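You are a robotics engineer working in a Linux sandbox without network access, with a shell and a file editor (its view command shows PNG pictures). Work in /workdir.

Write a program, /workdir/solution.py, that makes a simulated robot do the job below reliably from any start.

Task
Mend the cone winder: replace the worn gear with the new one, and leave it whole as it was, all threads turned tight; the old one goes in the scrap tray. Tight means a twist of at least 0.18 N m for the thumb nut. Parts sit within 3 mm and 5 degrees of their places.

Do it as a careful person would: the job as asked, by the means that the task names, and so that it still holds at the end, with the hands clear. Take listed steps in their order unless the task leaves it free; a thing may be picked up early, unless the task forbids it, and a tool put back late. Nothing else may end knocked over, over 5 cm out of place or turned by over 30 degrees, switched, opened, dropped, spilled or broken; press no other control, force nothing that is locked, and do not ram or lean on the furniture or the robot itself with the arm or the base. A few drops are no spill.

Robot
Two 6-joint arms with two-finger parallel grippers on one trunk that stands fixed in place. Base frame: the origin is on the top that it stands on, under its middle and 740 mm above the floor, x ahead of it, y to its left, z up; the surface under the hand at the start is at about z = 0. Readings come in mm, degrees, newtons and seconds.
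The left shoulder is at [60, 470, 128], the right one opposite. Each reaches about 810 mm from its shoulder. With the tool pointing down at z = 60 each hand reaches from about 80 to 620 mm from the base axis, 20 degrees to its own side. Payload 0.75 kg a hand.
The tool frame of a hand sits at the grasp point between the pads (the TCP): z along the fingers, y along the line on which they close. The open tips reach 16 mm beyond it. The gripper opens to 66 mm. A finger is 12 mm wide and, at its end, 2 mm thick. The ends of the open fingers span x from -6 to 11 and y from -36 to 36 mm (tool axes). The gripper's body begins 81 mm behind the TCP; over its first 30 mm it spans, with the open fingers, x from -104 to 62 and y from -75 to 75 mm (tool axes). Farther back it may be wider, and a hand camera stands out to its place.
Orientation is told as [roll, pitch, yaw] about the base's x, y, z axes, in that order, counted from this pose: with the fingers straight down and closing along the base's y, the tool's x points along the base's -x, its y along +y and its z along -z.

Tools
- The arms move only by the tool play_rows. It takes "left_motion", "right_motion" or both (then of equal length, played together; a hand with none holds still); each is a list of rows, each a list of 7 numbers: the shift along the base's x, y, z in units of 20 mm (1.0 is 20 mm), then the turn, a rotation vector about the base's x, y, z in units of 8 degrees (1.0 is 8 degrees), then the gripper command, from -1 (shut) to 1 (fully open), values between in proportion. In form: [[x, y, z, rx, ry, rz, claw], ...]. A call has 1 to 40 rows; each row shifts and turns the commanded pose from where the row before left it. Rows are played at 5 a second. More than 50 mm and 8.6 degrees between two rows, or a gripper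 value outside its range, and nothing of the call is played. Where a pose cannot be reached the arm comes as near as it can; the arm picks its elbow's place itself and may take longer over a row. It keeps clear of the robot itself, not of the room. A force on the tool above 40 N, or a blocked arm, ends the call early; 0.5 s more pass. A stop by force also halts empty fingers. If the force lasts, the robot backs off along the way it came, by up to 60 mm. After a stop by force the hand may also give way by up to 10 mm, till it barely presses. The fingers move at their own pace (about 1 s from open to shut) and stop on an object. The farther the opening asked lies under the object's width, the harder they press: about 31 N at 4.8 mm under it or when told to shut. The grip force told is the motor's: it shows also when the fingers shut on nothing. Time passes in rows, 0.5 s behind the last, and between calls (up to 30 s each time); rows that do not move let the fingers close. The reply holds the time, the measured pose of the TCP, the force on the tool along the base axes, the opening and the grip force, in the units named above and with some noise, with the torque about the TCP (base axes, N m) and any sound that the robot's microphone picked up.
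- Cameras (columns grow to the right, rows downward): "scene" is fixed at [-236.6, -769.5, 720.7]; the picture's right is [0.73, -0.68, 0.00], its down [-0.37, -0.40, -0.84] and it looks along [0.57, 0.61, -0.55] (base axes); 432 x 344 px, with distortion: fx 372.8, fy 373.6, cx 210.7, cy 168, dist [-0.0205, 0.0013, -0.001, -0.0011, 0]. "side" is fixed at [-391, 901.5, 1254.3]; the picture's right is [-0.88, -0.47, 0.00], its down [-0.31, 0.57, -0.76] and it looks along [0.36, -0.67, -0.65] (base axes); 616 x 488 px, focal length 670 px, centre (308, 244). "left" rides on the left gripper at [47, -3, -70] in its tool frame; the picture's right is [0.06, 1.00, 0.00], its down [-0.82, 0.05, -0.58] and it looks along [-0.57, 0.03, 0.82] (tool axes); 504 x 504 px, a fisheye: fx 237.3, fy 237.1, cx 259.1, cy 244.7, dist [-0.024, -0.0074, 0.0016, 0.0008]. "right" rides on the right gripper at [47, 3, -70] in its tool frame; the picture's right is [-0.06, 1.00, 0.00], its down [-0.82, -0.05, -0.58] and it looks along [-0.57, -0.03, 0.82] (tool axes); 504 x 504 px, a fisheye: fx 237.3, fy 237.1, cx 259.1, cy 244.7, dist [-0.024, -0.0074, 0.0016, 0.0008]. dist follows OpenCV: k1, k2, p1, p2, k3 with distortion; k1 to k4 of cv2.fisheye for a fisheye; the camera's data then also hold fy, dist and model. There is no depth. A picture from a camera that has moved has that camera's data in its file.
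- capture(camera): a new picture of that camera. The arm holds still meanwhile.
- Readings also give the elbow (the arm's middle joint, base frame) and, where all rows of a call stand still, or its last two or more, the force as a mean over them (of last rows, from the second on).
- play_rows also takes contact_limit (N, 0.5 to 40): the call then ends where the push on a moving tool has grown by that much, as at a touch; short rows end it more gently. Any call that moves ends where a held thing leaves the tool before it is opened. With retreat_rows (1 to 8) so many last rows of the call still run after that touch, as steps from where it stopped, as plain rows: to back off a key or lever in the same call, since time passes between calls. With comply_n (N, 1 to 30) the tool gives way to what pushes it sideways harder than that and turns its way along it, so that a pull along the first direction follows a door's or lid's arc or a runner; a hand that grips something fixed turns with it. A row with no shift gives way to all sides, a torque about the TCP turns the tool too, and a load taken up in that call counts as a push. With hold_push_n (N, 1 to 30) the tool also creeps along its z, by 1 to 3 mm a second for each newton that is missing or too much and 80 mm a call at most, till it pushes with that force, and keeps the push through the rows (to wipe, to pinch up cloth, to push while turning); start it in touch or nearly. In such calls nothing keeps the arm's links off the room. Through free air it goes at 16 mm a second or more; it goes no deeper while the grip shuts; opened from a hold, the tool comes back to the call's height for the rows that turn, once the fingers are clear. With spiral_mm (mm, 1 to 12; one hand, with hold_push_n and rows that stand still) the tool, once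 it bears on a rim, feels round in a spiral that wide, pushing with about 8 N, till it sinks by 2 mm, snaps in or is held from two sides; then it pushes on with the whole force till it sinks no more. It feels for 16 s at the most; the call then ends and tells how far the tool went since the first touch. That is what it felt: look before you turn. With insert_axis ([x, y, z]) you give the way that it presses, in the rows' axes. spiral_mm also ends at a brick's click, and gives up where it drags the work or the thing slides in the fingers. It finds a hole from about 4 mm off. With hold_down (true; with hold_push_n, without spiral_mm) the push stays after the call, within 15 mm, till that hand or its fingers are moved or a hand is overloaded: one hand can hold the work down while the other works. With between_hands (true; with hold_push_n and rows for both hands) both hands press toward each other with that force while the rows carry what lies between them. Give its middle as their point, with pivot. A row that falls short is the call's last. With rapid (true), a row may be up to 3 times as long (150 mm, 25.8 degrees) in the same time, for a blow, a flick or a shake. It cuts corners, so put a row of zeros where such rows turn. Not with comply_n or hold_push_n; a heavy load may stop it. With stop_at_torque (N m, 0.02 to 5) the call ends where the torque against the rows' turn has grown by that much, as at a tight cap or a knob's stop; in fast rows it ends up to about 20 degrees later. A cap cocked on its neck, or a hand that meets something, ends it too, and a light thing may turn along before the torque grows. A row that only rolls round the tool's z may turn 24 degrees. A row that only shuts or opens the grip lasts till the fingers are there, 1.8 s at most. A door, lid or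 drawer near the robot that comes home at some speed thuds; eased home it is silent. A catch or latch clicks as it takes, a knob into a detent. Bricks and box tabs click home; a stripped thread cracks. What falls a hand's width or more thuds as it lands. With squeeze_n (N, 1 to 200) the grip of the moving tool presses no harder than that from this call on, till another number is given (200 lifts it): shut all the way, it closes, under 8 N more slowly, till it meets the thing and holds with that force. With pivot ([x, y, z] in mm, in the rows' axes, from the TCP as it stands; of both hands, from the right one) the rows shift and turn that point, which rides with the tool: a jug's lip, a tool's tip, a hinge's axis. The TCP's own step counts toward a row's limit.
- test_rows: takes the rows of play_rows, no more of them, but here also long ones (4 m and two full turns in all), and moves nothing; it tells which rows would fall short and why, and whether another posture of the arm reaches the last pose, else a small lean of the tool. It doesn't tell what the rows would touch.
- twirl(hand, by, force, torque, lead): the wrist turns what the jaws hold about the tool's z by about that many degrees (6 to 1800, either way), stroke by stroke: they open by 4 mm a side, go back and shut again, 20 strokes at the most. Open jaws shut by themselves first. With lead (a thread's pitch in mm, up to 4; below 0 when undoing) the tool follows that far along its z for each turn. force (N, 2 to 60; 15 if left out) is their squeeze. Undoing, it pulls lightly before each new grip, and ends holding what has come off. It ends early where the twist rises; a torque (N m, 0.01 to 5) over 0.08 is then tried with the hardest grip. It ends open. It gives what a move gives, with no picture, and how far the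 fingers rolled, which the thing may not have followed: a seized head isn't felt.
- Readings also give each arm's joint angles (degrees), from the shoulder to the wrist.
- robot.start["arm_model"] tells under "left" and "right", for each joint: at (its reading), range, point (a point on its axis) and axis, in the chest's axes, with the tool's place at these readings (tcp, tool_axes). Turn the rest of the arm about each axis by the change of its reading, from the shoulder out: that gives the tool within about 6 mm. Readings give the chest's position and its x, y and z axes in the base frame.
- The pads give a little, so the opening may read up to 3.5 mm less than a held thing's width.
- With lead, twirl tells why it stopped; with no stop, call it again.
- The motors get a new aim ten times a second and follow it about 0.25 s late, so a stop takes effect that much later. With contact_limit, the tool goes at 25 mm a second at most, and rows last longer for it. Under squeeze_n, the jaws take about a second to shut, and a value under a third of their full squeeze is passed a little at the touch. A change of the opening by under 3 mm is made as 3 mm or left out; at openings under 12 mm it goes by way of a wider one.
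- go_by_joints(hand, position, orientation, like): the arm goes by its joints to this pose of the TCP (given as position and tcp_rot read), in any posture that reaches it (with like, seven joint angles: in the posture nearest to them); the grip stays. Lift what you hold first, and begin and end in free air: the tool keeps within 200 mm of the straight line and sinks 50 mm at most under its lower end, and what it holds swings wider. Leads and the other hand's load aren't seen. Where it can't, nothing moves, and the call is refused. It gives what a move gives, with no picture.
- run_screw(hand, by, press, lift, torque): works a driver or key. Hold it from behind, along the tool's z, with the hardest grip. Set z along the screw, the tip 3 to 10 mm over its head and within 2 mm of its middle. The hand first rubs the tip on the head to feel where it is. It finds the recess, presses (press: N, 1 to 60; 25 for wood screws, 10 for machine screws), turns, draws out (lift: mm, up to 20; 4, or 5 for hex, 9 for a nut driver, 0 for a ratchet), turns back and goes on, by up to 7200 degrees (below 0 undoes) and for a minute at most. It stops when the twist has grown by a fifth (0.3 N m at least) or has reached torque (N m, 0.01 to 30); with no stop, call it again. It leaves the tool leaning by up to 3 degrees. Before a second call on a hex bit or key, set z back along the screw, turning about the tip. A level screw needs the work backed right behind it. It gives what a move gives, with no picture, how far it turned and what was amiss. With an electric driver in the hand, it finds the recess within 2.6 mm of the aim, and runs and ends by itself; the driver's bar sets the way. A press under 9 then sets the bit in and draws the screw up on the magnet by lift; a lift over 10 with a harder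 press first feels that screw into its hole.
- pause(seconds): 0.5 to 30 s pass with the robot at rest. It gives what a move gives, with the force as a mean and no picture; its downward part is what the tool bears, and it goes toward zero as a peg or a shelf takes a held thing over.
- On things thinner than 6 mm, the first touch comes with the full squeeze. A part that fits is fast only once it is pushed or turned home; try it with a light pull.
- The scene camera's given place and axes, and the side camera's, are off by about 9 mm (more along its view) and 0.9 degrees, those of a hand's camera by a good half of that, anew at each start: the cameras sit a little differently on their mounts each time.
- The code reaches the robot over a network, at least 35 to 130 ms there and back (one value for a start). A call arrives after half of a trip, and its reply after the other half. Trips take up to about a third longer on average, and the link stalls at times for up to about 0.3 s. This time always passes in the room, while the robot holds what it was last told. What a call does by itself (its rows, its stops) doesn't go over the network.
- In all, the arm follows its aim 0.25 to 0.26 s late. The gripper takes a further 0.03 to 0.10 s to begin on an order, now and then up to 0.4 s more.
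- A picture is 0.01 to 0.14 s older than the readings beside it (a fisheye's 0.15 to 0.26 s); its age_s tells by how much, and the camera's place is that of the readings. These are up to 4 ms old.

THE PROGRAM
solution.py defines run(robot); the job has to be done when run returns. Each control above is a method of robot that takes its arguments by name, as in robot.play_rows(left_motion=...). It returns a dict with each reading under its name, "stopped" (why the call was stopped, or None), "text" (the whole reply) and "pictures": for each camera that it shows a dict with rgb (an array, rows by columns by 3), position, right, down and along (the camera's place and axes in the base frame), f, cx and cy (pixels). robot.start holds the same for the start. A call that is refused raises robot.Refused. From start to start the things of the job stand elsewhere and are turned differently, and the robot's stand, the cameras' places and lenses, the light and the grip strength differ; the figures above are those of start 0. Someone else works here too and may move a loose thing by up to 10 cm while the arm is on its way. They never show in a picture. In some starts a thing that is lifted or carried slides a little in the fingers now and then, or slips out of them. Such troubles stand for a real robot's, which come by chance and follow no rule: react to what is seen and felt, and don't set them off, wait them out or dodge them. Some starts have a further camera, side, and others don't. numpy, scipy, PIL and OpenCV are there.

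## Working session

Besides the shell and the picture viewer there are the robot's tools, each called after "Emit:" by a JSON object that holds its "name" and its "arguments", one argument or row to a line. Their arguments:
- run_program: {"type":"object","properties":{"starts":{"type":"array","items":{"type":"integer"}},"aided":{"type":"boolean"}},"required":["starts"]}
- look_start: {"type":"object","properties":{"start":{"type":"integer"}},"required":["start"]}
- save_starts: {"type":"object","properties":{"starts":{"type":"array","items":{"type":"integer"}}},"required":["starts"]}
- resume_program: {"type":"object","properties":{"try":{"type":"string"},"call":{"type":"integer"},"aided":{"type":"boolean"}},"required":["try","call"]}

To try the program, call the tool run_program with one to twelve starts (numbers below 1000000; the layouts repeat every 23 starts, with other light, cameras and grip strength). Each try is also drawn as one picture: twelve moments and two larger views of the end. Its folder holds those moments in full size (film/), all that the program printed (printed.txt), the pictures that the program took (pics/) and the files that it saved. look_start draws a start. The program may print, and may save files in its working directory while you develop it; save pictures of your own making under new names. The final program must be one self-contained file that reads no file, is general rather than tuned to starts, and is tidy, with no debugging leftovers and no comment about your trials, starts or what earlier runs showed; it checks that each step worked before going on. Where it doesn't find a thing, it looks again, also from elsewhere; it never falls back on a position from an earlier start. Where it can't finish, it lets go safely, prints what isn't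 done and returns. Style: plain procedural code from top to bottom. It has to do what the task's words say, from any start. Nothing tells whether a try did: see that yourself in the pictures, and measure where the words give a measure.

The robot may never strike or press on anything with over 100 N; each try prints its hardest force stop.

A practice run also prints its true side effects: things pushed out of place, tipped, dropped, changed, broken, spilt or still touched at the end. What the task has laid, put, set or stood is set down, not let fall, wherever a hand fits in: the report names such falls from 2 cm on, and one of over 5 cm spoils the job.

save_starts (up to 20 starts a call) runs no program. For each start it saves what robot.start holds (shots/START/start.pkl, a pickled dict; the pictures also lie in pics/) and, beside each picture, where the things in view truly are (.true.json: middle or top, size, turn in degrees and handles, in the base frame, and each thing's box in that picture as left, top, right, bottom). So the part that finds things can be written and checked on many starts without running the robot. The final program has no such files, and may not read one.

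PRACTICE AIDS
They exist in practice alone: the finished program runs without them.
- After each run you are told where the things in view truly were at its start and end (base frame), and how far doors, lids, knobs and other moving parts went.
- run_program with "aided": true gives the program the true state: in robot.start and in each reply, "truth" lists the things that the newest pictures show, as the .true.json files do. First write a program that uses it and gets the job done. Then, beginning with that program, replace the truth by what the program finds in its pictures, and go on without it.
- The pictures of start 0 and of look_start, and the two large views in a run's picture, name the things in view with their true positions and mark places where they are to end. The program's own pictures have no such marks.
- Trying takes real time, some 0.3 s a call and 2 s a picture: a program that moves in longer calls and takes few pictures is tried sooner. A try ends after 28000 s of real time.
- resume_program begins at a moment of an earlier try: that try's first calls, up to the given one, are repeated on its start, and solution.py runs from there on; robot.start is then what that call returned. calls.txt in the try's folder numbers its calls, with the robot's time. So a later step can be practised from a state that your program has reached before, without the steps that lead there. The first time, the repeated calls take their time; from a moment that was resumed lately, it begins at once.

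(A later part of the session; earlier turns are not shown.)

```bash
cd /workdir; cat dev/p5_handle.py
```

```text
# ---------------------------------------------------------------- moving among the things

TIP = np.array([3.6, 0, 16.0])  # the middle of the fingertips in the tool's frame
BODY = np.concatenate([s["corners"] for s in finger_shape(66)[-2:]])
SHOVED = 1.5  # by how many mm the winder may have slid on the board when it was touched
USUAL_YAW = {"left": 90.0, "right": -80.0}
SIDE = {"left": 1, "right": -1}


def tips(place, yaw, pitch=0.0):
    """The pose of a hand whose fingertips are at this place."""
    return down(place, yaw, pitch) @ pose(-TIP)


def yaw_of(T):
    return float(np.degrees(np.arctan2(-T[0, 1], T[1, 1])))


def separation(one, two, least):
    """How far apart two things are at least, if that is less than least. Each is given by its solids and its pose."""
    T = inv(one[1]) @ two[1]
    back, middles, radii = inv(T), apply(T, [b["middle"] for b in two[0]]), np.array([b["radius"] for b in two[0]])
    for a in one[0]:
        for number in np.flatnonzero(np.linalg.norm(middles - a["middle"], axis=1) - radii - a["radius"] < least):
            b = two[0][number]
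            apart = [((apply(M, far["corners"]) @ near["normals"].T).min(0) - near["offsets"]).max()
                     for near, far, M in ((a, b, T), (b, a, back))]
            least = min(least, max(apart))
    return least


def is_clear(hand, poses, margin, width=None, leave_out=None):
    """Whether the hand, with what it holds, keeps this far from everything else at all these poses."""
    own = [(finger_shape(width or float(reading(hand, "width"))), np.eye(4))]
    own += [(SHAPES[name], part["pose"]) for name, part in parts.items() if part["on"] == hand]
    things = [(SHAPES[name], frame_of(name)) for name in parts if name not in ("board", leave_out) and place_of(name) != hand]
    things += [(SURROUNDINGS, np.eye(4)), (TRUNK, arms[hand]["frame"])]
    things += [(finger_shape(float(reading(other(hand), "width"))), hand_pose(other(hand)))]
    return all(separation((solids, T @ local), thing, margin) >= margin for T in poses for solids, local in own for thing in things)


def within_reach(hand, *poses):
    return all(posture(hand, T) is not None for T in poses)


def travel(hand, goal):
    """Goes to a pose in free air: straight up or down, across at a height that is clear and within reach, and to the pose."""
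    start = hand_pose(hand)
    low, level = sorted((start[2, 3], goal[2, 3]))
    for margin in (14, 7, 2):
        for height in [*np.arange(level, 280, 10), *np.arange(level - 10, low, -10), low]:
            ends = [raised(T, height - T[2, 3]) for T in (start, goal)]
            corners = [T for T, end in zip(ends, (start, goal)) if abs(height - end[2, 3]) > 1]
            spare = [raised(T, 5) for T in corners]
            if is_clear(hand, ends, margin) and within_reach(hand, *spare) and is_clear(hand, line(hand, *ends, 18), margin):
                log("travel", hand, start[:3, 3].round(), goal[:3, 3].round(), round(yaw_of(goal)), "at", round(height))
                go(hand, *corners, goal)
                if arms[hand]["rows"] > 400:  # the commanded pose strays a little with every row, and more at a stop
                    swing(hand, goal)
                return
    raise Mishap(f"the {hand} hand has no clear way")


def stand_aside(hand):
    goal = down((20, SIDE[hand] * 230, 195), USUAL_YAW[hand] / 2)
    if size(gap(hand_pose(hand), goal)) > 25:
        travel(hand, goal)


def lower(hand, goal, speed=4.0, **options):
    """Moves the hand straight to a pose, giving way to what it meets. Returns how far above it the hand stays."""
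    stopped = follow(hand, line(hand, hand_pose(hand), goal, speed), free=False, **options)
    if stopped:
        raise Mishap(f"the {hand} arm was stopped ({stopped})")
    return hand_pose(hand)[2, 3] - goal[2, 3]


def touch_down(hand, goal):
    """Lowers the hand till it, or what it holds, bears on what is expected at this pose."""
    return any(lower(hand, raised(goal, -depth)) > 1.5 for depth in (2, 5, 8, 11))


def view_of(hand, place, turn):
    """A pose within reach from which the hand's camera looks down on a place, or on one as near to it as it can."""
    shoulder = apply(arms[hand]["frame"], arms[hand]["points"][1])
    for share in np.arange(0, 0.4, 0.06):
        for height in (130, 155, 180):
            for more in (0, 45, -45, 90, -90, 180):
                above = np.r_[place + share * (shoulder[:2] - place), height]
                view = down(above, USUAL_YAW[hand] + turn + more) @ pose((-35, 0, 0))
                if within_reach(hand, view, raised(view, 25)) and is_clear(hand, [view], 15):
                    return view
    return None


def reach_view(hand, view):
    try:
        travel(hand, view)
    except Mishap as trouble:
        check_hold(hand)
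        print(f"Looking from elsewhere, as {trouble}")
        return False
    return True


def locate(hand, name):
    """Looks for a part: where it was last, around there, and then all over the hand's side. Returns whether it was found.

    What is like the part from afar is looked at again from straight above.
    """
    last = middle_of(name, frame_of(name))[:2] if name in parts else session["last seen"].get(name)
    places = [] if last is None else [last + shift for shift in ((0, 0), (-70, 70), (70, -70), (70, 70), (-70, -70))]
    places += [np.array([x, SIDE[hand] * y]) for x, y in ((-20, 210), (20, 330), (130, 150), (-110, 90), (100, 0), (-110, 330))]
    hints = []
    if not load_of(hand):
        set_opening(hand, 66)
    while places:
        place = places.pop(0)
        view = view_of(hand, place, 50 * SIDE[hand] * -sum(size(hint - place) < 30 for hint in hints[:-1]))
        if view is None or not reach_view(hand, view):
            continue
        pic = look(hand)
        if name in parts and confirm(pic, name):
            return True
        found = search(pic, name, place)
        if found:
            sure, holder, T = found
            hint = middle_of(name, T)[:2]
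            if sure:
                note(name, holder, T)
                if holder == "base" or size(hint - place) < 45:
                    return True
            if sum(size(hint - earlier) < 30 for earlier in hints) < 3 and len(hints) < 9:
                hints.append(hint)
                places.insert(0, hint)
    return False


# ---------------------------------------------------------------- taking and putting the parts

# A grip: the point between the pads in the part's frame, how far the fingertips go past it, the opening before and
# while it is held, the yaws of the hand (None for any) and the least and the most that it may lean from the part's axis.
Grip = namedtuple("Grip", "centre depth opening width yaws leans")
GEAR_GRIPS = [Grip((0, 0, 17), 6, 44, 20.7, None, (0, 50)), Grip((0, 0, 4), 4, 66, 61.5, None, (60, 180))]
GRIPS = {  # the first grip is the one for fitting the part, a second serves to stand it up
    "worn gear": GEAR_GRIPS, "new gear": GEAR_GRIPS,
    "bridge": [Grip((0, 22, 6.5), 4, 50, 29.4, (90, -90), (0, 60))],
    "nut": [Grip((0, 0, 10), 6, 44, 25.7, None, (0, 180))],
    "head": [Grip((0, 0, 14.5), 5, 56, 34.8, None, (0, 120))],
    "crank": [Grip((0, 0, 12), 5, 44, 25.0, (90, -90), (0, 60)), Grip((0, 38.1, 41), 4, 36, 15.5, (0, 180), (30, 120))],
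}
MOST_LEAN = {"worn gear": 30, "new gear": 14, "bridge": 14, "nut": 4, "head": 20, "crank": 24}  # in the fingers, for fitting
HAND_FOR = {"worn gear": "right", "new gear": "right", "bridge": "left", "nut": "left", "head": "right", "crank": "left"}
PARKING = {"worn gear": (-10, -180), "new gear": (-10, -180), "bridge": (130, 120), "nut": (70, 215), "head": (100, -160),
           "crank": (-10, 205)}


def holding(grip, yaw, pitch=0.0):
    """The pose, in a part's frame, of a hand that has this grip on it."""
    return tips(grip.centre, yaw, pitch) @ pose(grip.depth * Z)


def choose_grip(hand, name):
    """A grip and the hand's pose for it in the part's frame: as upright as may be, within reach and clear of other things."""
    T, choices = frame_of(name), []
    fingertips = [TIP + (x, y, 0) for x in (-5, 5) for y in (-15, 15)]
    for number, grip in enumerate(GRIPS[name]):
        lean = np.degrees(np.arctan2(T[2, 1], T[2, 0])) if angle_between(T[:3, 2], Z) > 20 else USUAL_YAW[hand] - yaw_of(T)
        for yaw in grip.yaws or lean + np.arange(0, 360, 15):
            for pitch in [p for p in range(-175, 181, 5) if grip.leans[0] <= abs(p) <= grip.leans[1]]:
                at = T @ holding(grip, yaw, pitch)
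                tilt, slant = angle_between(at[:3, 2], -Z), abs(90 - angle_between(at[:3, 1], Z))
                at = raised(at, max(0, lowest(T, CORNERS[name]) + 2 - lowest(at, fingertips)))
                if tilt < 56 and slant < 32 and lowest(at, BODY) > MAT_Z + 7:
                    cost = max(tilt, abs(pitch)) + 0.5 * slant + 0.1 * abs(wrapped(yaw_of(at) - USUAL_YAW[hand])) + 30 * number
                    choices.append((cost, grip, at))
    choices.sort(key=lambda choice: choice[0])
    for margin, tried in ((7, choices[:40]), (2, choices)):
        for _, grip, at in tried:
            way = [at, raised(at, 15), at @ pose(-20 * Z), at @ pose(-55 * Z)]
            if is_clear(hand, way, margin, grip.opening, name) and within_reach(hand, way[0], way[-1], raised(at, 45)):
                return grip, inv(T) @ at
    return None


def shut(hand, name, grip):
    arms[hand]["grip"] = grip
    found = set_opening(hand, 0)
    status(hand, "shut " + name)
    if place_of(name) == "base":
        session["drift"] = SHOVED
    session["untouched"].discard(name)
    if abs(found - grip.width) > max(1.5, 0.07 * grip.width):
        set_opening(hand, grip.opening)
        lose(name)
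        raise Mishap(f"the fingers shut to {found:.0f} mm on the {name}")


def close_on(hand, name, grip, local):
    """Comes down on a part, checking on the way where it is, and shuts the fingers on it."""
    set_opening(hand, grip.opening)
    travel(hand, frame_of(name) @ local @ pose(-55 * Z))
    for back in (55, 20):
        if back < 55:
            go(hand, frame_of(name) @ local @ pose(-back * Z), speed=14)
        pic, before = look(hand), frame_of(name)
        if place_of(name) == "room":
            if not confirm(pic, name):
                raise Mishap(f"the {name} is not where it was")
            spun = turn_of(inv(before) @ frame_of(name))[2]
            local = pose(turn=-spun * Z) @ local if name in ROUND else local
    arrive(hand, frame_of(name) @ local, TIP, across=0.8)
    shut(hand, name, grip)
    T = inv(hand_pose(hand)) @ frame_of(name)
    parts[name] = {"on": hand, "pose": moved(T, -apply(T, grip.centre)[1] * Y)}


def has_dropped(hand):
    """Whether a part that the hand is to hold has left its fingers."""
    return load_of(hand) is not None and reading(hand, "width") < 10


def check_hold(hand):
    if has_dropped(hand):
        raise Mishap(f"the {load_of(hand)} has slipped out of the fingers")


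def fit_held(pic, name):
    """Fits a held part where it was in the fingers; failing that, also turned between them and slid a little or far."""
    before = frame_of(name)
    about = hand_pose(pic["hand"]) @ pose(TIP - 4 * Z)
    spin = 4 if name == "crank" else 0.7  # the fingers do not square up a round hub
    best = refit(pic, name, before, about, (1.5, 0.5, 1.5, 0.7, 2, spin))
    little = [about[:3, :3] @ (x, 0, z) for x in (0, -7, 7) for z in (0, 6)]
    far = [-slide * before[:3, 2] for slide in range(10, int(np.ptp(CORNERS[name][:, 2])) - 15, 4)]
    for slides in (little, far):
        if best[1] < (0.8 if name == "nut" else 0.7) and slides:
            guesses = [about @ pose(turn=tilt * Y) @ inv(about) @ moved(before, slide) for slide in slides for tilt in (0, -9, 9, -20, 20)]
            fits = [refit(pic, name, guess, about, (4, 0.7, 6, 5, 7, spin), (16, 10, 6, 3, 2, 2)) for guess in guesses]
            found = max(fits, key=lambda found: found[1] * min(found[0], 60))
            best = found if found[1] > best[1] + 0.1 else best
    return best


def check_grip(hand, name):
    """Looks how a part sits in the fingers, and where the hand is. Returns whether it is held well enough to be fitted."""
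    pic = look(hand)
    check_hold(hand)
    count, share, T = fit_held(pic, name)
    log("grip", name, count, round(share, 2), gap(parts[name]["pose"], inv(hand_pose(hand)) @ T), round(angle_between(T[:3, 2], -hand_pose(hand)[:3, 2])))
    note(name, hand, T)
    upright = angle_between(parts[name]["pose"][:3, 2], -Z) < MOST_LEAN[name]
    as_meant = hand == HAND_FOR[name] and abs(reading(hand, "width") - GRIPS[name][0].width) < 2.5
    return upright and as_meant and share > 0.35


def carrying(hand, name, T, yaw):
    """The hand's pose that puts the held part at pose T; a round part is turned so that the hand has this yaw."""
    back = inv(parts[name]["pose"])
    return T @ pose(turn=(yaw - yaw_of(T @ back) if name in ROUND else 0) * Z) @ back


def let_go(hand, name, holder):
    """Opens the fingers and draws them back till they are past the part."""
    relax(hand)
    within = TIP[2] - lowest(parts[name]["pose"], CORNERS[name])
    note(name, holder, frame_of(name))
    set_opening(hand, arms[hand]["grip"].opening)
    go(hand, hand_pose(hand) @ pose(-max(35, within + 8) * Z), speed=12)


def set_down(hand, name, goal, into=None):
    """Carries the held part to where the hand has this pose, till it bears."""
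    local = parts[name]["pose"]
    travel(hand, raised(goal, 16))
    check_grip(hand, name)
    if into and not confirm(look(hand), into):
        raise Mishap(f"the {into} is not where it was")
    goal = raised(goal, lowest(goal @ local, CORNERS[name]) - lowest(goal @ parts[name]["pose"], CORNERS[name]))
    if size(gap(local, parts[name]["pose"])[3:]) > 6:
        raise Mishap(f"the {name} has turned in the fingers")
    go(hand, raised(goal, 4), speed=5)
    if not touch_down(hand, goal):
        raise Mishap(f"the {name} did not come to rest")
    status(hand, "down " + name)


def standing(hand, name):
    """The turn in which to put the held part down: as nearly upright as the hand can lean for over the board."""
    first = arms[hand]["grip"] == GRIPS[name][0]
    upright, back = pose(turn=RESTS[name][0][0] if first else np.zeros(3)), inv(parts[name]["pose"])
    _, across, fingers = (upright @ back)[:3, :3].T
    axis = across * np.copysign(1, np.cross(fingers, -Z) @ across)
    for short in range(0, 180, 3):
        T = pose(turn=short * axis) @ upright
        if lowest(T @ back, BODY) > lowest(T, CORNERS[name]) + 7 and angle_between((T @ back)[:3, 2], -Z) < 56:
            return T, first and short < 4
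    raise Mishap(f"the {name} cannot be put down as it is held")


def parking_place(hand, name, turn):
    """The hand's pose that puts the held part, turned so, on a free place of the board which its own hand can reach."""
    back, owner = inv(parts[name]["pose"]), HAND_FOR[name]
    yaws = [yaw_of(hand_pose(hand))] + [USUAL_YAW[hand] + more for more in (0, 90, -90, 180)]
    spins = [yaw - yaw_of(turn @ back) for yaw in yaws] if name != "bridge" else [0, 180, 90, -90]
    places = [np.array([x, y]) for x in range(-50, 191, 15) for y in range(-405, 256, 15)]
    for place in sorted(places, key=lambda place: size(place - PARKING[name])):
        if not within_reach(owner, down((*place, 90), USUAL_YAW[owner])):
            continue
        for spin in spins:
            T = pose(turn=spin * Z) @ turn
            T = moved(T, np.r_[place - middle_of(name, T)[:2], MAT_Z - lowest(T, CORNERS[name])])
            x, y = apply(T, CORNERS[name])[:, :2].T
            goal, on_board = T @ back, x.min() > -68 and x.max() < 198 and y.max() < 272
            if on_board and is_clear(hand, [raised(goal, 12)], 20, arms[hand]["grip"].opening) and within_reach(hand, goal, raised(goal, 80)):
                return goal
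    raise Unfinished(f"there is no free place for the {name}")


def park(hand, name):
    """Stands the held part on the board. One that has to settle by itself must be looked for afresh."""
    turn, steady = standing(hand, name)
    set_down(hand, name, parking_place(hand, name, turn))
    let_go(hand, name, "room")
    if not steady:
        lose(name)


def make_way(hand, name):
    """Readies a hand for a part: it puts down any other, and the other hand, if empty, stands aside."""
    if not load_of(other(hand)):
        stand_aside(other(hand))
    if load_of(hand) not in (None, name):
        park(hand, load_of(hand))


def find(name):
    """Finds a part that is lost, with whichever hand's camera."""
    for hand in (HAND_FOR.get(name, "right"), other(HAND_FOR.get(name, "right"))):
        if name not in parts:
            make_way(hand, name)
            locate(hand, name)
    if name not in parts:
        raise Unfinished(f"the {name} was not found")


def lift_clear(hand, name):
    """Lifts the held part off the ground, or slowly and straight off its pin."""
    off, start = off_seat(name, frame_of(name)), hand_pose(hand)
    rise = max(12, ENTRIES[name] + 10 - off[2]) if size(off[:2]) < 6 else 12
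    for height in [height for height in (6, 16, 32) if height < rise - 8] + [rise]:
        lower(hand, raised(start, height))


def take(name):
    """Gets a part into its own hand, or into the other if only that can get at it. Returns the hand."""
    for hand in (HAND_FOR[name], other(HAND_FOR[name])):
        if place_of(name) not in HANDS:
            make_way(hand, name)
            choice = (place_of(name) == "base" or locate(hand, name)) and choose_grip(hand, name)
            if choice:
                close_on(hand, name, *choice)
    if place_of(name) not in HANDS:
        raise Unfinished(f"neither hand can get at the {name}" if name in parts else f"the {name} was not found")
    lift_clear(place_of(name), name)
    return place_of(name)


def fetch(name):
    """Gets a part into its own hand, held well. One that has fallen over, or lies out of reach, is first put down aright."""
    for _ in range(6):
        hand = take(name)
        if check_grip(hand, name):
            return make_way(hand, name)
        park(hand, name)
    raise Unfinished(f"the {name} could not be stood up")


FEELING = [(0, 0)] + [radius * np.array([np.cos(a), np.sin(a)]) for radius in (1.2, 2.4) for a in np.arange(6) * np.pi / 3]


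def height_over_seat(name):
    return (frame_of(name) - SEATS[name])[2, 3]


def seating(name, yaw, height, shift=(0, 0)):
    return carrying(HAND_FOR[name], name, moved(frame_of("base") @ SEATS[name], np.r_[shift, height]), yaw)


def thread(name, yaw):
    """Brings the held part's hole over the end of its pin or shaft and a few mm down it."""
    hand, entry = HAND_FOR[name], ENTRIES[name]
    travel(hand, seating(name, yaw, entry + 20))
    if not check_grip(hand, name):
        raise Mishap(f"the {name} has turned in the fingers")
    arrive(hand, seating(name, yaw, entry), parts[name]["pose"][:3, 3], 9, across=1.2, along=2)
    for shift in FEELING:
        if not check_grip(hand, name):
            raise Mishap(f"the {name} has turned in the fingers")
        trim(hand, seating(name, yaw, entry, shift), parts[name]["pose"][:3, 3], 3, about=0.4 if name == "bridge" else 1.5)
        log("over", name, off_seat(name, frame_of(name))); truth(name, "base")
        for _ in range(2):
            if height_over_seat(name) > entry - 2.5:
                sink(hand, height_over_seat(name) - entry + 4)
                log("sunk", name, off_seat(name, frame_of(name)), reading(hand, "force"))
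        if height_over_seat(name) < entry - 2:
            return
        relax(hand)
        sink(hand, -4)
    park(hand, name)
    raise Mishap(f"the {name} did not go onto its pin")


def leave_seated(name):
    """Lets go of a part on the winder and looks whether it sits in its place."""
    hand, session["drift"] = HAND_FOR[name], SHOVED
    let_go(hand, name, "base")
    count, share, T = fit_seated(look(hand), name)
    off = off_seat(name, T)
    log("seated", name, count, round(share, 2), off); truth(name, "base")
    if share < 0.3:
        lose(name)
        raise Mishap(f"the {name} is not seen in its place")
    if convincing(name, count, share) and (size(off[:3]) > 2.6 or size(off[3:]) > 4):
        note(name, "base", T)
        raise Mishap(f"the {name} does not sit in its place")
    parts[name]["pose"] = SEATS[name]
```

```bash
cd /workdir; cat dev/p6_job.py; head -60 runs/048_start324/log.txt | cut -c1-220; ls runs/048_start324 | head -40
```

```text
# ---------------------------------------------------------------- the steps of the job


def begin():
    """Finds the winder and calibrates both arms on it."""
    seated = ["worn gear", "bridge", "nut", "head", "crank"]
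    session.update({"untouched": set(seated[1:]), "errors": np.zeros(39), "sightings": [], "drift": 0.03, "last seen": {}})
    parts.update({name: {"on": "room", "pose": np.eye(4)} for name in ("board", "base")})
    parts.update({name: {"on": "base", "pose": SEATS[name]} for name in seated})
    winder = guess_winder(list(session["robot"].start["pictures"].values()), pose((260, 20, 0)), 180, np.arange(-30, 31, 5))
    for arm in arms.values():
        arm.update({"frame": inv(winder), "first frame": inv(winder), "offsets": np.zeros(6), "grip": GRIPS["nut"][0]})
    go("left", down((60, 230, 215)))
    get_bearings("right", [down((20, -70, 200)), down((20, -70, 190), -45), down((0, -90, 190), -85, 25),
                           down((0, -70, 185), 60), down((0, -80, 185), 170)])
    stand_aside("right")
    get_bearings("left", [down((20, 40, 215)), down((0, 60, 190), -100), down((20, 60, 190), 45), down((0, 40, 175), 85, 20)])


def steady_winder(hand):
    """Presses the winder down by its nut, since it is light enough to come up with what is pulled off it."""
    local = tips((0, 4, 84.6), 85, 20) if hand == "left" else tips((0, -4, 85.5), -85, 35)
    set_opening(hand, 16)
    travel(hand, raised(frame_of("base") @ local, 18))
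    look(hand)
    arrive(hand, raised(frame_of("base") @ local, 3), TIP, across=1.5, along=2)
    if not touch_down(hand, frame_of("base") @ local):
        raise Mishap(f"the {hand} hand did not meet the nut")
    follow(hand, [hand_pose(hand)] * 2, free=False, force=(0, 0, -12))
    status(hand, "steady")


def pull_off(name, yaw, pitch):
    """Pulls the head or the crank off its shaft and stands it on the board."""
    hand, helper, grip = HAND_FOR[name], other(HAND_FOR[name]), GRIPS[name][0]
    find(name)
    if place_of(name) == "base":
        if size(hand_pose(hand)[:2, 3]) < 170:
            stand_aside(hand)
        steady_winder(helper)
        close_on(hand, name, grip, holding(grip, yaw, pitch))
        start = hand_pose(hand)
        for force in (12, 18, 24, 30):
            if lower(hand, raised(start, 26), 5, force=force * Z) > -8:
                break
        status(hand, "pull")
        relax(hand)
        check_grip(hand, name)
        if height_over_seat(name) < LOOSE[name]:
            let_go(hand, name, "base")
            raise Mishap(f"the {name} does not come off")
        relax(helper)
        go(helper, hand_pose(helper) @ pose(-60 * Z), speed=14)
        stand_aside(helper)
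    park(take(name), name)


STROKE = 330  # degrees by which the wrist turns the nut at a time
PITCH = 1.25  # mm by which it moves along its thread in a full turn


def nut_yaw(hand, wrist):
    """The yaw of a hand over the nut whose last joint is at this angle, counted clockwise."""
    goal = frame_of("base") @ SEATS["nut"] @ holding(GRIPS["nut"][0], 0)
    return arms[hand]["spin"] * joints_for(hand, goal, ELBOW_UP)[5] + yaw_of(goal) - wrist


def grip_seated_nut(hand, wrist):
    """Shuts the fingers on the nut on its pin, with the wrist at this angle."""
    grip, yaw = GRIPS["nut"][0], nut_yaw(hand, wrist)

    def goal():
        return pose(frame_of("nut")[:3, 3]) @ holding(grip, yaw)

    set_opening(hand, grip.opening)
    near = size(apply(hand_pose(hand), TIP) - apply(goal(), TIP)) < 8
    if near:
        roll(hand, wrist - arms[hand]["spin"] * arms[hand]["q"][5])
    else:
        travel(hand, raised(goal(), 25))
    pic = look(hand)
    count, share, T = max((fit_seated(pic, "nut", 0, height) for height in (0, 2.5, 5, 7.5)), key=lambda found: found[0])
    log("nut at", count, round(share, 2), off_seat("nut", T), round(height_over_seat("nut"), 1))
    if share < 0.4:
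        lose("nut")
        raise Mishap("the nut is not on its pin")
    if share > 0.65:
        parts["nut"]["pose"] = raised(SEATS["nut"], np.clip(off_seat("nut", T)[2], 0, LOOSE["nut"]))
    (trim if near else arrive)(hand, goal(), TIP, across=0.9, along=1.8, about=5)
    shut(hand, "nut", grip)


def turn_nut(hand, angle):
    """Turns the nut on its pin, clockwise if the angle is above 0. Returns the twist in N m that it then resists with,
    which includes the wrist's own friction of up to 0.1."""
    stopped = twist(hand, angle, TIP)
    if stopped:
        raise Mishap(f"the nut did not turn ({stopped})")
    parts["nut"]["pose"] = raised(SEATS["nut"], np.clip(height_over_seat("nut") - angle / 360 * PITCH, 0, LOOSE["nut"]))
    session["drift"] = SHOVED
    DEV.setdefault("twists", []).append(round(float(-reading(hand, "moment") @ read_pose(hand)[:3, 2]), 2))
    return -reading(hand, "moment") @ read_pose(hand)[:3, 2]


def follows_a_pull(hand, start):
    """Whether what the hand holds comes up from where the hand had this pose, when it is pulled lightly."""
    relax(hand)
    sink(hand, -10)
    status(hand, "pull")
    relax(hand)
    return hand_pose(hand)[2, 3] > start[2, 3] + 4


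def take_nut_off(hand):
    """Undoes the nut stroke by stroke till it follows a light pull, and stands it on the board."""
    find("nut")
    make_way(hand, "nut")
    for _ in range(12):
        if place_of("nut") != "base":
            return park(take("nut"), "nut")
        grip_seated_nut(hand, STROKE / 2)
        start, held = hand_pose(hand), inv(hand_pose(hand)) @ frame_of("nut")
        for _ in range(3):
            turn_nut(hand, -STROKE / 3)
            status(hand, "twisted")
            if height_over_seat("nut") > LOOSE["nut"] - 1.5 and follows_a_pull(hand, start):
                parts["nut"] = {"on": hand, "pose": moved(held, -held[1, 3] * Y)}
                break
        relax(hand)
    raise Mishap("the nut does not come off")


def start_nut(hand):
    """Sets the nut on its pin and gives it the first turn."""
    fetch("nut")
    thread("nut", nut_yaw(hand, -STROKE / 2))
    relax(hand)
    sink(hand, 2)
    start = hand_pose(hand)
    stopped = twist(hand, STROKE, apply(parts["nut"]["pose"], GRIPS["nut"][0].centre), stop_at_torque=0.25)
    status(hand, "twisted"); truth("nut")
    if stopped:
        roll(hand, -STROKE / 2 - arms[hand]["spin"] * arms[hand]["q"][5])
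    if follows_a_pull(hand, start):
        park(take("nut"), "nut")
        raise Mishap("the nut did not take the thread")
    parts["nut"] = {"on": "base", "pose": raised(SEATS["nut"], LOOSE["nut"] - PITCH)}


def tighten_nut(hand):
    """Turns the nut on in small steps, till the fingers are about to slip over its flutes. Returns whether it came tight."""
    grip_seated_nut(hand, 0)
    twists = [0.0]
    while len(twists) < 24 and sorted(twists)[-2:][0] < 0.38:
        twists.append(turn_nut(hand, 2))
    log("tighten", np.array(twists)); DEV["twists"] = []
    relax(hand)
    return sorted(twists)[-2] > 0.31


def put_nut_on(hand):
    """Runs the nut down in short steps, so that the fingers do not slip far when it bears, and then turns it tight."""
    find("nut")
    make_way(hand, "nut")
    if place_of("nut") != "base":
        start_nut(hand)
    for _ in range(12):
        grip_seated_nut(hand, -STROKE / 2)
        DEV["twists"] = []
        bears = any(turn_nut(hand, 20) > 0.22 for _ in range(STROKE // 20))
        status(hand, f"twisted {DEV['twists']}")
        relax(hand)
        if bears and tighten_nut(hand):
            return leave_seated("nut")
    raise Mishap("the nut does not come tight")


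def press_on(name):
    """Presses the head or the crank onto its shaft, harder and harder till it snaps home."""
    hand, snaps = HAND_FOR[name], session["snaps"]
    find(name)
    make_way(hand, name)
    choice = place_of(name) == "base" and choose_grip(hand, name)
    if choice:
        close_on(hand, name, *choice)
    else:
        fetch(name)
        thread(name, USUAL_YAW[hand])
    for force in range(6, 55, 6):
        snapped = session["snaps"] > snaps
        lower(hand, seating(name, USUAL_YAW[hand], 0), 3, force=-force * Z)
        status(hand, f"press {force} {height_over_seat(name):.1f}")
        if snapped or size(reading(hand, "force")) > 31:
            break
    if session["snaps"] == snaps and follows_a_pull(hand, hand_pose(hand)):
        raise Mishap(f"the {name} did not snap home")
    leave_seated(name)


def take_bridge_off(hand):
    """Lifts the bridge off and rests it on the board. The hand stays on it till it goes back."""
    fetch("bridge")
    set_down(hand, "bridge", parking_place(hand, "bridge", np.eye(4)))
    relax(hand)


def is_scrapped():
    middle = apply(inv(frame_of("tray")), middle_of("worn gear", frame_of("worn gear")))
    return np.abs(middle[:2]).max() < 25 and middle[2] < 28


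def scrap_worn_gear(hand):
    find("worn gear")
    find("tray")
    if place_of("worn gear") == "room" and is_scrapped() and not choose_grip(hand, "worn gear"):
        return
    fetch("worn gear")
    if not locate(hand, "tray"):
        raise Mishap("the tray was not found")
    set_down(hand, "worn gear", carrying(hand, "worn gear", frame_of("tray") @ pose(4 * Z), USUAL_YAW[hand]), "tray")
    let_go(hand, "worn gear", "room")
    if not (confirm(look(hand), "worn gear") and is_scrapped()):
        raise Mishap("the worn gear is not seen in the tray")


def fit_loose(name):
    """Puts the new gear or the bridge in its place."""
    hand = HAND_FOR[name]
    fetch(name)
    thread(name, USUAL_YAW[hand])
    for height in np.arange(ENTRIES[name] - 12, 3, -12):
        lower(hand, seating(name, USUAL_YAW[hand], height))
    touch_down(hand, seating(name, USUAL_YAW[hand], 0))
    status(hand, f"in {height_over_seat(name):.1f}")
    if height_over_seat(name) > 5:
        raise Mishap(f"the {name} does not go down")
    leave_seated(name)


def finish(hand):
    """Makes sure that the worn gear is still in the tray, and takes the hands away."""
    make_way(hand, "tray")
    if not (locate(hand, "tray") and locate(hand, "worn gear") and is_scrapped()):
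        scrap_worn_gear(hand)
    stand_aside(hand)


# ---------------------------------------------------------------- the job


def recover():
    """After a mishap: notes what has left the fingers, and takes the empty hands out of the way."""
    for hand in HANDS:
        relax(hand)
        if has_dropped(hand):
            lose(load_of(hand))
    for hand in sorted(HANDS, key=lambda hand: -hand_pose(hand)[2, 3]):
        if not load_of(hand):
            set_opening(hand, arms[hand]["grip"].opening)
            if hand_pose(hand)[2, 3] < 170:
                lower(hand, raised(hand_pose(hand), 30), 8)
            stand_aside(hand)


def persist(step, *arguments):
    """Does a step, going on from wherever a mishap leaves it."""
    for attempt in range(8):
        try:
            if attempt:
                recover()
            return step(*arguments)
        except (Mishap, session["robot"].Refused, np.linalg.LinAlgError) as trouble:
            print(f"Mishap: {trouble}")
    raise Unfinished("it went wrong too often")


def give_up():
    """Puts down what the hands hold and takes them away, as far as that can be done."""
    for hand in HANDS:
        for action in (recover, lambda: load_of(hand) and park(hand, load_of(hand)), lambda: stand_aside(hand)):
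            try:
                action()
            except (Unfinished, session["robot"].Refused, np.linalg.LinAlgError) as trouble:
                print(f"While letting go: {trouble}")


STEPS = [
    ("find the winder", begin),
    ("find the new gear", find, "new gear"),
    ("find the scrap tray", find, "tray"),
    ("take the head off", pull_off, "head", -85, 30),
    ("take the crank off", pull_off, "crank", 90, 10),
    ("take the nut off", take_nut_off, "left"),
    ("take the bridge off", take_bridge_off, "left"),
    ("put the worn gear in the tray", scrap_worn_gear, "right"),
    ("put the new gear in", fit_loose, "new gear"),
    ("put the bridge back", fit_loose, "bridge"),
    ("put the nut back and turn it tight", put_nut_on, "left"),
    ("put the head back", press_on, "head"),
    ("put the crank back", press_on, "crank"),
    ("check the tray and take the hands away", finish, "right"),
]


def run(robot):
    session.update(robot=robot, reply=robot.start, snaps=0)
    for hand in HANDS:
        set_up_arm(hand)
    for number, (_, step, *arguments) in enumerate(STEPS):
        try:
            persist(step, *arguments)
        except Unfinished as trouble:
            give_up()
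            print(f"Stopped, as {trouble}. Not done: " + "; ".join(title for title, *_ in STEPS[number:]) + ".")
            return
    print("The cone winder is mended, and the worn gear is in the scrap tray.")
[7] mount right 0.93 [-6.14 -2.74  4.75 -0.   -0.1  -0.14]
[10] look right bo189/193 ba225/243 br121/135 nu73/90 he53/59 cr99/102 [-12.34  -1.37   5.62  -0.99  -3.15  -0.32] [ 44. -55. 205.] [ 0.07  0.02 -0.02] [0. 0. 0.]
[13] look right bo193/198 ba172/173 br99/99 nu78/90 he58/58 cr12/12 [ 3.33  0.63  0.44 -0.56 -0.48  0.05] [ 20. -70. 191.] [-0.06  0.01  0.01] [ 0.03  0.   -0.  ]
[17] look right bo265/272 ba244/268 br110/126 nu71/78 he69/69 cr62/62 [ 1.14 -6.31 -1.44 -0.49 -1.75 -1.19] [  0. -91. 193.] [ 0.05  0.03 -0.02] [-0.    0.01  0.  ]
[25] look right bo178/183 ba180/214 br107/118 nu70/80 he84/85 cr92/109 [-1.97 -2.83  0.46  0.61  0.15  0.07] [  1. -70. 185.] [-0.01 -0.01  0.05] [-0.02  0.    0.01]
[32] look right bo103/105 ba148/189 br75/119 nu83/87 he79/83 cr52/56 [ 3.47 -3.37  0.51  0.14  0.46 -0.02] [  2. -80. 186.] [-0.09  0.04  0.04] [-0.04 -0.    0.01]
[32] travel right [  3. -81. 186.] [  20. -230.  195.] -40 at 195
[45] mount left 1.0 [ 8.5   0.94 -2.5  -0.06  0.01  0.03]
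[47] look left bo224/224 ba234/234 br124/127 nu84/100 he79/88 cr102/102 [ 2.17  1.72  2.84 -1.47  0.54 -0.63] [ 27.  46. 212.] [0.02 0.1  0.  ] [-0.07  0.01  0.02]
[53] look left bo222/245 ba230/235 br107/108 nu85/87 he93/106 cr58/66 [0.4  0.41 0.01 0.3  0.22 0.08] [  0.  60. 188.] [-0.1   0.03 -0.01] [-0.05  0.03  0.01]
[61] look left bo196/196 ba235/238 br125/126 nu87/102 he84/84 cr106/107 [ 0.18  0.45  0.27 -0.02 -0.04 -0.01] [ 19.  60. 190.] [0.03 0.06 0.03] [-0.06  0.02  0.01]
[65] look left bo209/209 ba237/241 br109/109 nu61/88 he82/84 cr94/96 [-0.23  0.2   0.21  0.03  0.2  -0.04] [ -0.  41. 177.] [-0.02  0.    0.01] [-0.04  0.02  0.02]
[65] STATE 1 64.8
[65] STEP 2 find new gear
[65] travel left [ -0.  41. 177.] [ 20. 230. 195.] 45 at 195
[70] travel right [  20. -230.  196.] [ -14. -244.  130.] -80 at 196
[74] look right bo133/137 ba0/0 br0/0 nu0/0 he0/0 cr0/0 [-2.14  0.37  0.42  0.05  0.39  0.09] [ -12. -246.  130.] [-0.04  0.02  0.02] [-0.04  0.02  0.02]
[74] search new gear 0.91 [ -21.49 -238.45   22.95] [0. 0. 1.] 304 0.99 [ -21.27 -239.47   21.6 ] [ 0.   -0.01  1.  ]
[74] search new gear 0.88 [ -21.94 -233.98   25.62] [-0.01  0.32 -0.95] 100 0.41 [ -22.86 -235.26   24.13] [-0.06  0.35 -0.93]
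[74] search new gear 0.88 [ -21.94 -233.98   25.69] [-0.13  0.42 -0.9 ] 71 0.31 [ -22.7  -233.62   24.9 ] [-0.12  0.42 -0.9 ]
[74] search new gear 0.88 [ -20.53 -233.84   25.62] [ 0.01  0.32 -0.95] 97 0.39 [ -19.68 -235.08   24.37] [ 0.04  0.35 -0.94]
[74] search new gear 0.88 [ -20.53 -233.84   25.69] [ 0.13  0.42 -0.9 ] 84 0.36 [ -19.99 -233.96   25.39] [ 0.1   0.39 -0.92]
[74] search new gear 0.86 [ -21.78 -235.47   25.55] [-0.    0.31 -0.95] 94 0.39 [ -21.11 -234.58   24.62] [-0.02  0.34 -0.94]
[74] search new gear 0.86 [ -21.78 -235.47   25.34] [-0.    0.26 -0.97] 98 0.4 [ -21.14 -234.75   24.06] [-0.02  0.33 -0.94]
[74] search new gear 0.85 [ -23.04 -237.11   25.62] [ 0.01  0.32 -0.95] 61 0.24 [ -24.23 -236.58   25.09] [ 0.01  0.31 -0.95]
[74] search new gear 0.85 [ -23.04 -237.11   25.69] [ 0.13  0.42 -0.9 ] 70 0.29 [ -26.7  -237.23   24.9 ] [ 0.15  0.43 -0.89]
[74] search new gear 0.85 [ -18.8  -236.68   25.62] [-0.01  0.32 -0.95] 65 0.25 [ -18.46 -236.74   25.28] [ 0.03  0.29 -0.96]
[74] search new gear 0.85 [ -18.8  -236.68   25.69] [-0.13  0.42 -0.9 ] 73 0.3 [ -16.19 -237.17   25.58] [-0.1   0.42 -0.9 ]
[74] search new gear 0.83 [ -18.64 -238.18   25.55] [-0.    0.31 -0.95] 83 0.31 [ -17.09 -239.37   24.56] [-0.    0.34 -0.94]
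[74] search new gear 0.83 [ -18.64 -238.18   25.34] [-0.    0.26 -0.97] 69 0.25 [ -18.41 -238.81   24.66] [ 0.02  0.24 -0.97]
[74] search new gear 0.83 [ -18.64 -238.18   25.62] [ 0.01  0.32 -0.95] 86 0.31 [ -17.71 -240.58   24.86] [ 0.    0.33 -0.94]
[74] search new gear 0.83 [ -18.64 -238.18   25.69] [ 0.13  0.42 -0.9 ] 81 0.3 [ -16.71 -240.02   25.29] [ 0.15  0.37 -0.92]
[74] STATE 2 74.2
[74] STEP 3 find tray
[76] travel right [ -15. -245.  130.] [ -14. -244.  130.] -80 at 130
[77] look right bo134/137 ba0/0 br0/0 nu0/0 he0/0 cr0/0 [ 0.53  0.16  0.33 -0.02  0.22  0.06] [ -13. -246.  130.] [-0.04  0.02  0.02] [-0.04  0.02  0.02]
[77] search tray 0.94 [  14.56 -351.9    21.9 ] [0. 0. 1.] 133 0.66 [  13.72 -352.26   21.8 ] [-0.  0.  1.]
[77] search tray 0.89 [  14.56 -351.9    21.9 ] [0. 0. 1.] 135 0.67 [  13.66 -352.23   21.79] [0. 0. 1.]
[77] search tray 0.89 [  16.5  -351.71   21.9 ] [0. 0. 1.] 134 0.66 [  13.75 -352.25   21.8 ] [-0.  0.  1.]
[77] search tray 0.82 [  14.56 -351.9    21.9 ] [0. 0. 1.] 125 0.62 [  13.36 -351.95   21.8 ] [0. 0. 1.]
[77] search tray 0.82 [  18.45 -351.52   21.9 ] [0. 0. 1.] 57 0.29 [  17.97 -354.18   21.86] [0. 0. 1.]
[77] search tray 0.77 [  16.5  -351.71   21.9 ] [0. 0. 1.] 29 0.11 [  17.55 -348.99   21.9 ] [-0. -0.  1.]
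[77] search tray 0.76 [  18.45 -351.52   21.9 ] [0. 0. 1.] 47 0.25 [  26.35 -355.22   21.91] [-0. -0.  1.]
[77] search tray 0.74 [  16.5  -351.71   21.9 ] [0. 0. 1.] 13 0.05 [  17.58 -353.11   21.9 ] [-0.  0.  1.]
[77] travel right [ -13. -246.  130.] [  20. -387.  130.] -80 at 130
[81] look right bo90/94 ba0/0 br0/0 nu0/0 he0/0 cr0/0 [-0.78 -0.09  0.12 -0.04  0.17  0.13] [  21. -387.  131.] [-0.04  0.02  0.02] [-0.04  0.02  0.02]
[81] confirm tray 153 0.98 [  14.65 -350.57   10.98] [ 0.01 -0.03 57.3 ] [ 0.94  1.69  0.18  0.01 -0.02  0.07]
[81] STATE 3 80.8
[81] STEP 4 pull_off head -85 30
[83] travel left [ 21. 232. 194.] [  1.  13. 116.] 85 at 194
[88] look left bo99/99 ba128/129 br68/68 nu45/88 he84/84 cr93/110 [-0.07 -0.02  0.04 -0.04 -0.04  0.02] [  1.  13. 116.] [-0.16 -0.08 -0.03] [-0.03  0.02  0.02]
[93] trim 2 [1.23 0.67 0.02] [ 0.54  0.5  -1.5   0.06]
[96] steady left [ 0.06 13.32 98.45] [-15.1   16.13  83.81] F [1.1, -3.4, 6.4] M [-0.06, -0.01, -0.04] w 15.7 0.4 None []
[96] travel right [  20. -387.  131.] [  3. -86. 139.] -85 at 139
[100] look right bo131/180 ba148/174 br30/31 nu49/60 he78/79 cr14/14 [ 2.51 -2.41 -0.29 -0.03  0.01  0.21] [  4. -86. 139.] [-0.33  0.62  0.05] [-0.04  0.02  0.01]
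[102] look right bo103/129 ba107/153 br40/40 nu43/58 he62/63 cr17/17 [ 0.96 -1.12  0.53 -0.12  0.17  0.4 ] [  2. -70. 108.] [-0.23  0.35  0.18] [-0.08  0.07  0.01]
[102] look right bo102/128 ba109/151 br40/40 nu41/58 he62/63 cr17/17 [ 0.6  -0.01  0.22  0.02  0.1   0.28] [  2. -70. 108.] [-0.41  1.51  0.05] [-0.08  0.07  0.01]
[102] look right bo103/130 ba109/151 br40/40 nu41/58 he62/63 cr17/17 [ 0.6  -0.09  0.24  0.01  0.1   0.29] [  2. -70. 108.] [-0.4   1.42  0.06] [-0.08  0.07  0.01]
[102] look right bo102/128 ba110/151 br40/40 nu40/58 he62/63 cr17/17 [0.59 0.06 0.19 0.03 0.1  0.28] [  2. -70. 108.] [-0.41  1.62  0.05] [-0.08  0.07  0.01]
[110] trim 3 [0.52 0.26 0.53] [-0.32 -0.57 -0.86 -0.19]
calls.txt
film.png
k0074.2_0.pkl
k0077.3_1.pkl
k0080.8_2.pkl
k0087.9_3.pkl
k0100.3_4.pkl
k0102.5_5.pkl
k0135.6_6.pkl
k0147.5_7.pkl
k0161.1_8.pkl
k0163.8_9.pkl
k0193.4_10.pkl
k0205.3_11.pkl
k0217.4_12.pkl
k0220.1_13.pkl
k0250.8_14.pkl
k0254.1_15.pkl
k0265.6_16.pkl
k0278.8_17.pkl
k0281.3_18.pkl
k0312.5_19.pkl
k0324.8_20.pkl
k0340.1_21.pkl
k0342.6_22.pkl
k0374.6_23.pkl
k0386.7_24.pkl
k0398.4_25.pkl
k0401.1_26.pkl
k0431.1_27.pkl
k0442.9_28.pkl
k0454.6_29.pkl
k0457.3_30.pkl
k0487.6_31.pkl
k0499.5_32.pkl
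k0511.6_33.pkl
k0514.4_34.pkl
log.txt
printed.txt
solution.py
```

```bash
cd /workdir; cat /tmp/m1.py 2>/dev/null; cat dev/showk.py; cat dev/dv.py; ls shots | tr '\n' ' '; nproc
```

```text
exec(open('/workdir/dev/dk.py').read())
import time as _t
def log(*a): pass
def fm(hand,pic,shifts,spread0,reaches0):
    given = inv(arms[hand]["given mount"])
    backdrop = [slab("mat", (0, 0), (3000, 3000), 1, [(0, 200), (0, 210)], step=1e4, trust=0)]
    def fitted(T, spread, reaches):
        scene = {hand: (pic["fingers"], T), "backdrop": (backdrop, given)}
        scene, quality, _ = fit(pic, scene, [hand], [([hand], T, spread)], reaches)
        return (*tally(quality, hand), scene[hand][1])
    tries = [fitted(pose(shift)@given, spread0, reaches0) for shift in shifts]
    best=max(tries, key=lambda found: found[0])
    count, share, T = fitted(best[2], (2, 2, 2, 0.3, 0.3, 0.3), (4, 2, 2))
    return count,round(share,2),sum(size(t[2][:3,3]-T[:3,3])<1 for t in tries),gap(given,T)[:3]
new=np.array([(x,y,z) for x in (-6,0,6) for y in (-6,0,6) for z in range(-24,25,8)])
D=[]
for n in sys.argv[1:]:
    st=pickle.load(open(f'/workdir/shots/{n}/start.pkl','rb')); session['reply']=st
    for h in HANDS:
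        set_up_arm(h); pic=prepare(st['pictures'][h]); pic['fingers']=finger_shape(66)
        t1=_t.time(); b=fm(h,pic,new,(5,5,5,.1,.1,.1),(14,8,4,2)); D.append(b[3])
        if b[1]<0.9 or b[2]<4: print(n,h,b,round(_t.time()-t1,1))
print(np.mean(D,0),np.std(D,0),np.abs(D).max(0))
exec(open('/workdir/dev/dk.py').read())
# usage: run t0 t1 names scale cols
run,t0,t1=sys.argv[1],float(sys.argv[2]),float(sys.argv[3]); names=sys.argv[4].split(',')
ims=[]
for k in [k for k in ks(run) if t0<=float(k.split('/k')[-1][:6])<=t1]:
    p=loadk(k); enter(p); sc=scene_of(p)
    ims.append(draw(p,sc,[n for n in names if n in sc],sc=float(sys.argv[5]),allrim=True))
grid(ims,int(sys.argv[6]),'/workdir/v/a1.png'); print(len(ims))
import sys,json,os
sys.path.insert(0,'/workdir/dev')
exec(open('/workdir/dev/p1_vision.py').read())
np.set_printoptions(precision=2,suppress=True,linewidth=170)
def load(path):
    path=path[:-4] if path.endswith('.png') else path
    d=json.load(open(path+'.json'))
    for k in ('position','right','down','along','dist'):
        if k in d: d[k]=np.array(d[k],float)
    d['rgb']=cv2.imread(path+'.png')[:,:,::-1].copy(); d['image']=d['rgb'].astype(np.float32); d['name']=path
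    return d
def draw(pic,scene,whiches,sc=3,crop=None,edges=True,allrim=False):
    im=cv2.resize(pic['rgb'][:,:,::-1],None,fx=sc,fy=sc,interpolation=cv2.INTER_CUBIC)
    def pt(p): return tuple(int(round(x)) for x in (np.array(p)+0.5)*sc-0.5)
    for w in whiches:
        if allrim:
            solids,T=scene[w]; eye=inv(T)[:3,3]
            for s in solids:
                sight=eye-s['points']; rim=((sight*s['one']).sum(1)>0)!=((sight*s['other']).sum(1)>0)
                for p in project(pic,apply(T,s['points'][rim])): cv2.circle(im,pt(p),1,(255,0,255),-1)
            continue
        L=outline(pic,scene,[w])
        if not len(L['points']): continue
        o,c=find_edges(pic,L,2)
        for p,n,oo,cc in zip(L['pixels'],L['normal'],o,c):
            col=(0,255,0) if cc>0 and abs(oo)<0.5 else (0,200,255) if cc>0 and abs(oo)<1 else (0,0,255) if cc>0 else (255,0,255)
            cv2.circle(im,pt(p),1,col,-1)
    if crop: im=im[int(crop[1]*sc):int(crop[3]*sc),int(crop[0]*sc):int(crop[2]*sc)]
    cv2.putText(im,pic.get('name','')[-22:],(3,14),0,0.5,(0,255,255),1)
    return im
def grid(ims,cols,out):
    h=max(i.shape[0] for i in ims);w=max(i.shape[1] for i in ims); rows=(len(ims)+cols-1)//cols
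    M=np.zeros((rows*h,cols*w,3),np.uint8)
    for k,i in enumerate(ims): M[k//cols*h:k//cols*h+i.shape[0],k%cols*w:k%cols*w+i.shape[1]]=i
    cv2.imwrite(out,M)
0 1 10 11 110 112 12 13 14 15 16 17 18 19 2 20 200 201 202 203 204 205 206 207 208 209 21 210 211 212 213 214 215 216 217 22 23 24 25 3 4 5 6 7 8 9 2
```

Emit:
{"name": "save_starts", "arguments": {
  "starts": [324]
}}

```text
shots/324: start.pkl, pics/000_scene.true.json, pics/000_right.true.json, pics/000_left.true.json, pics/000_side.true.json
```

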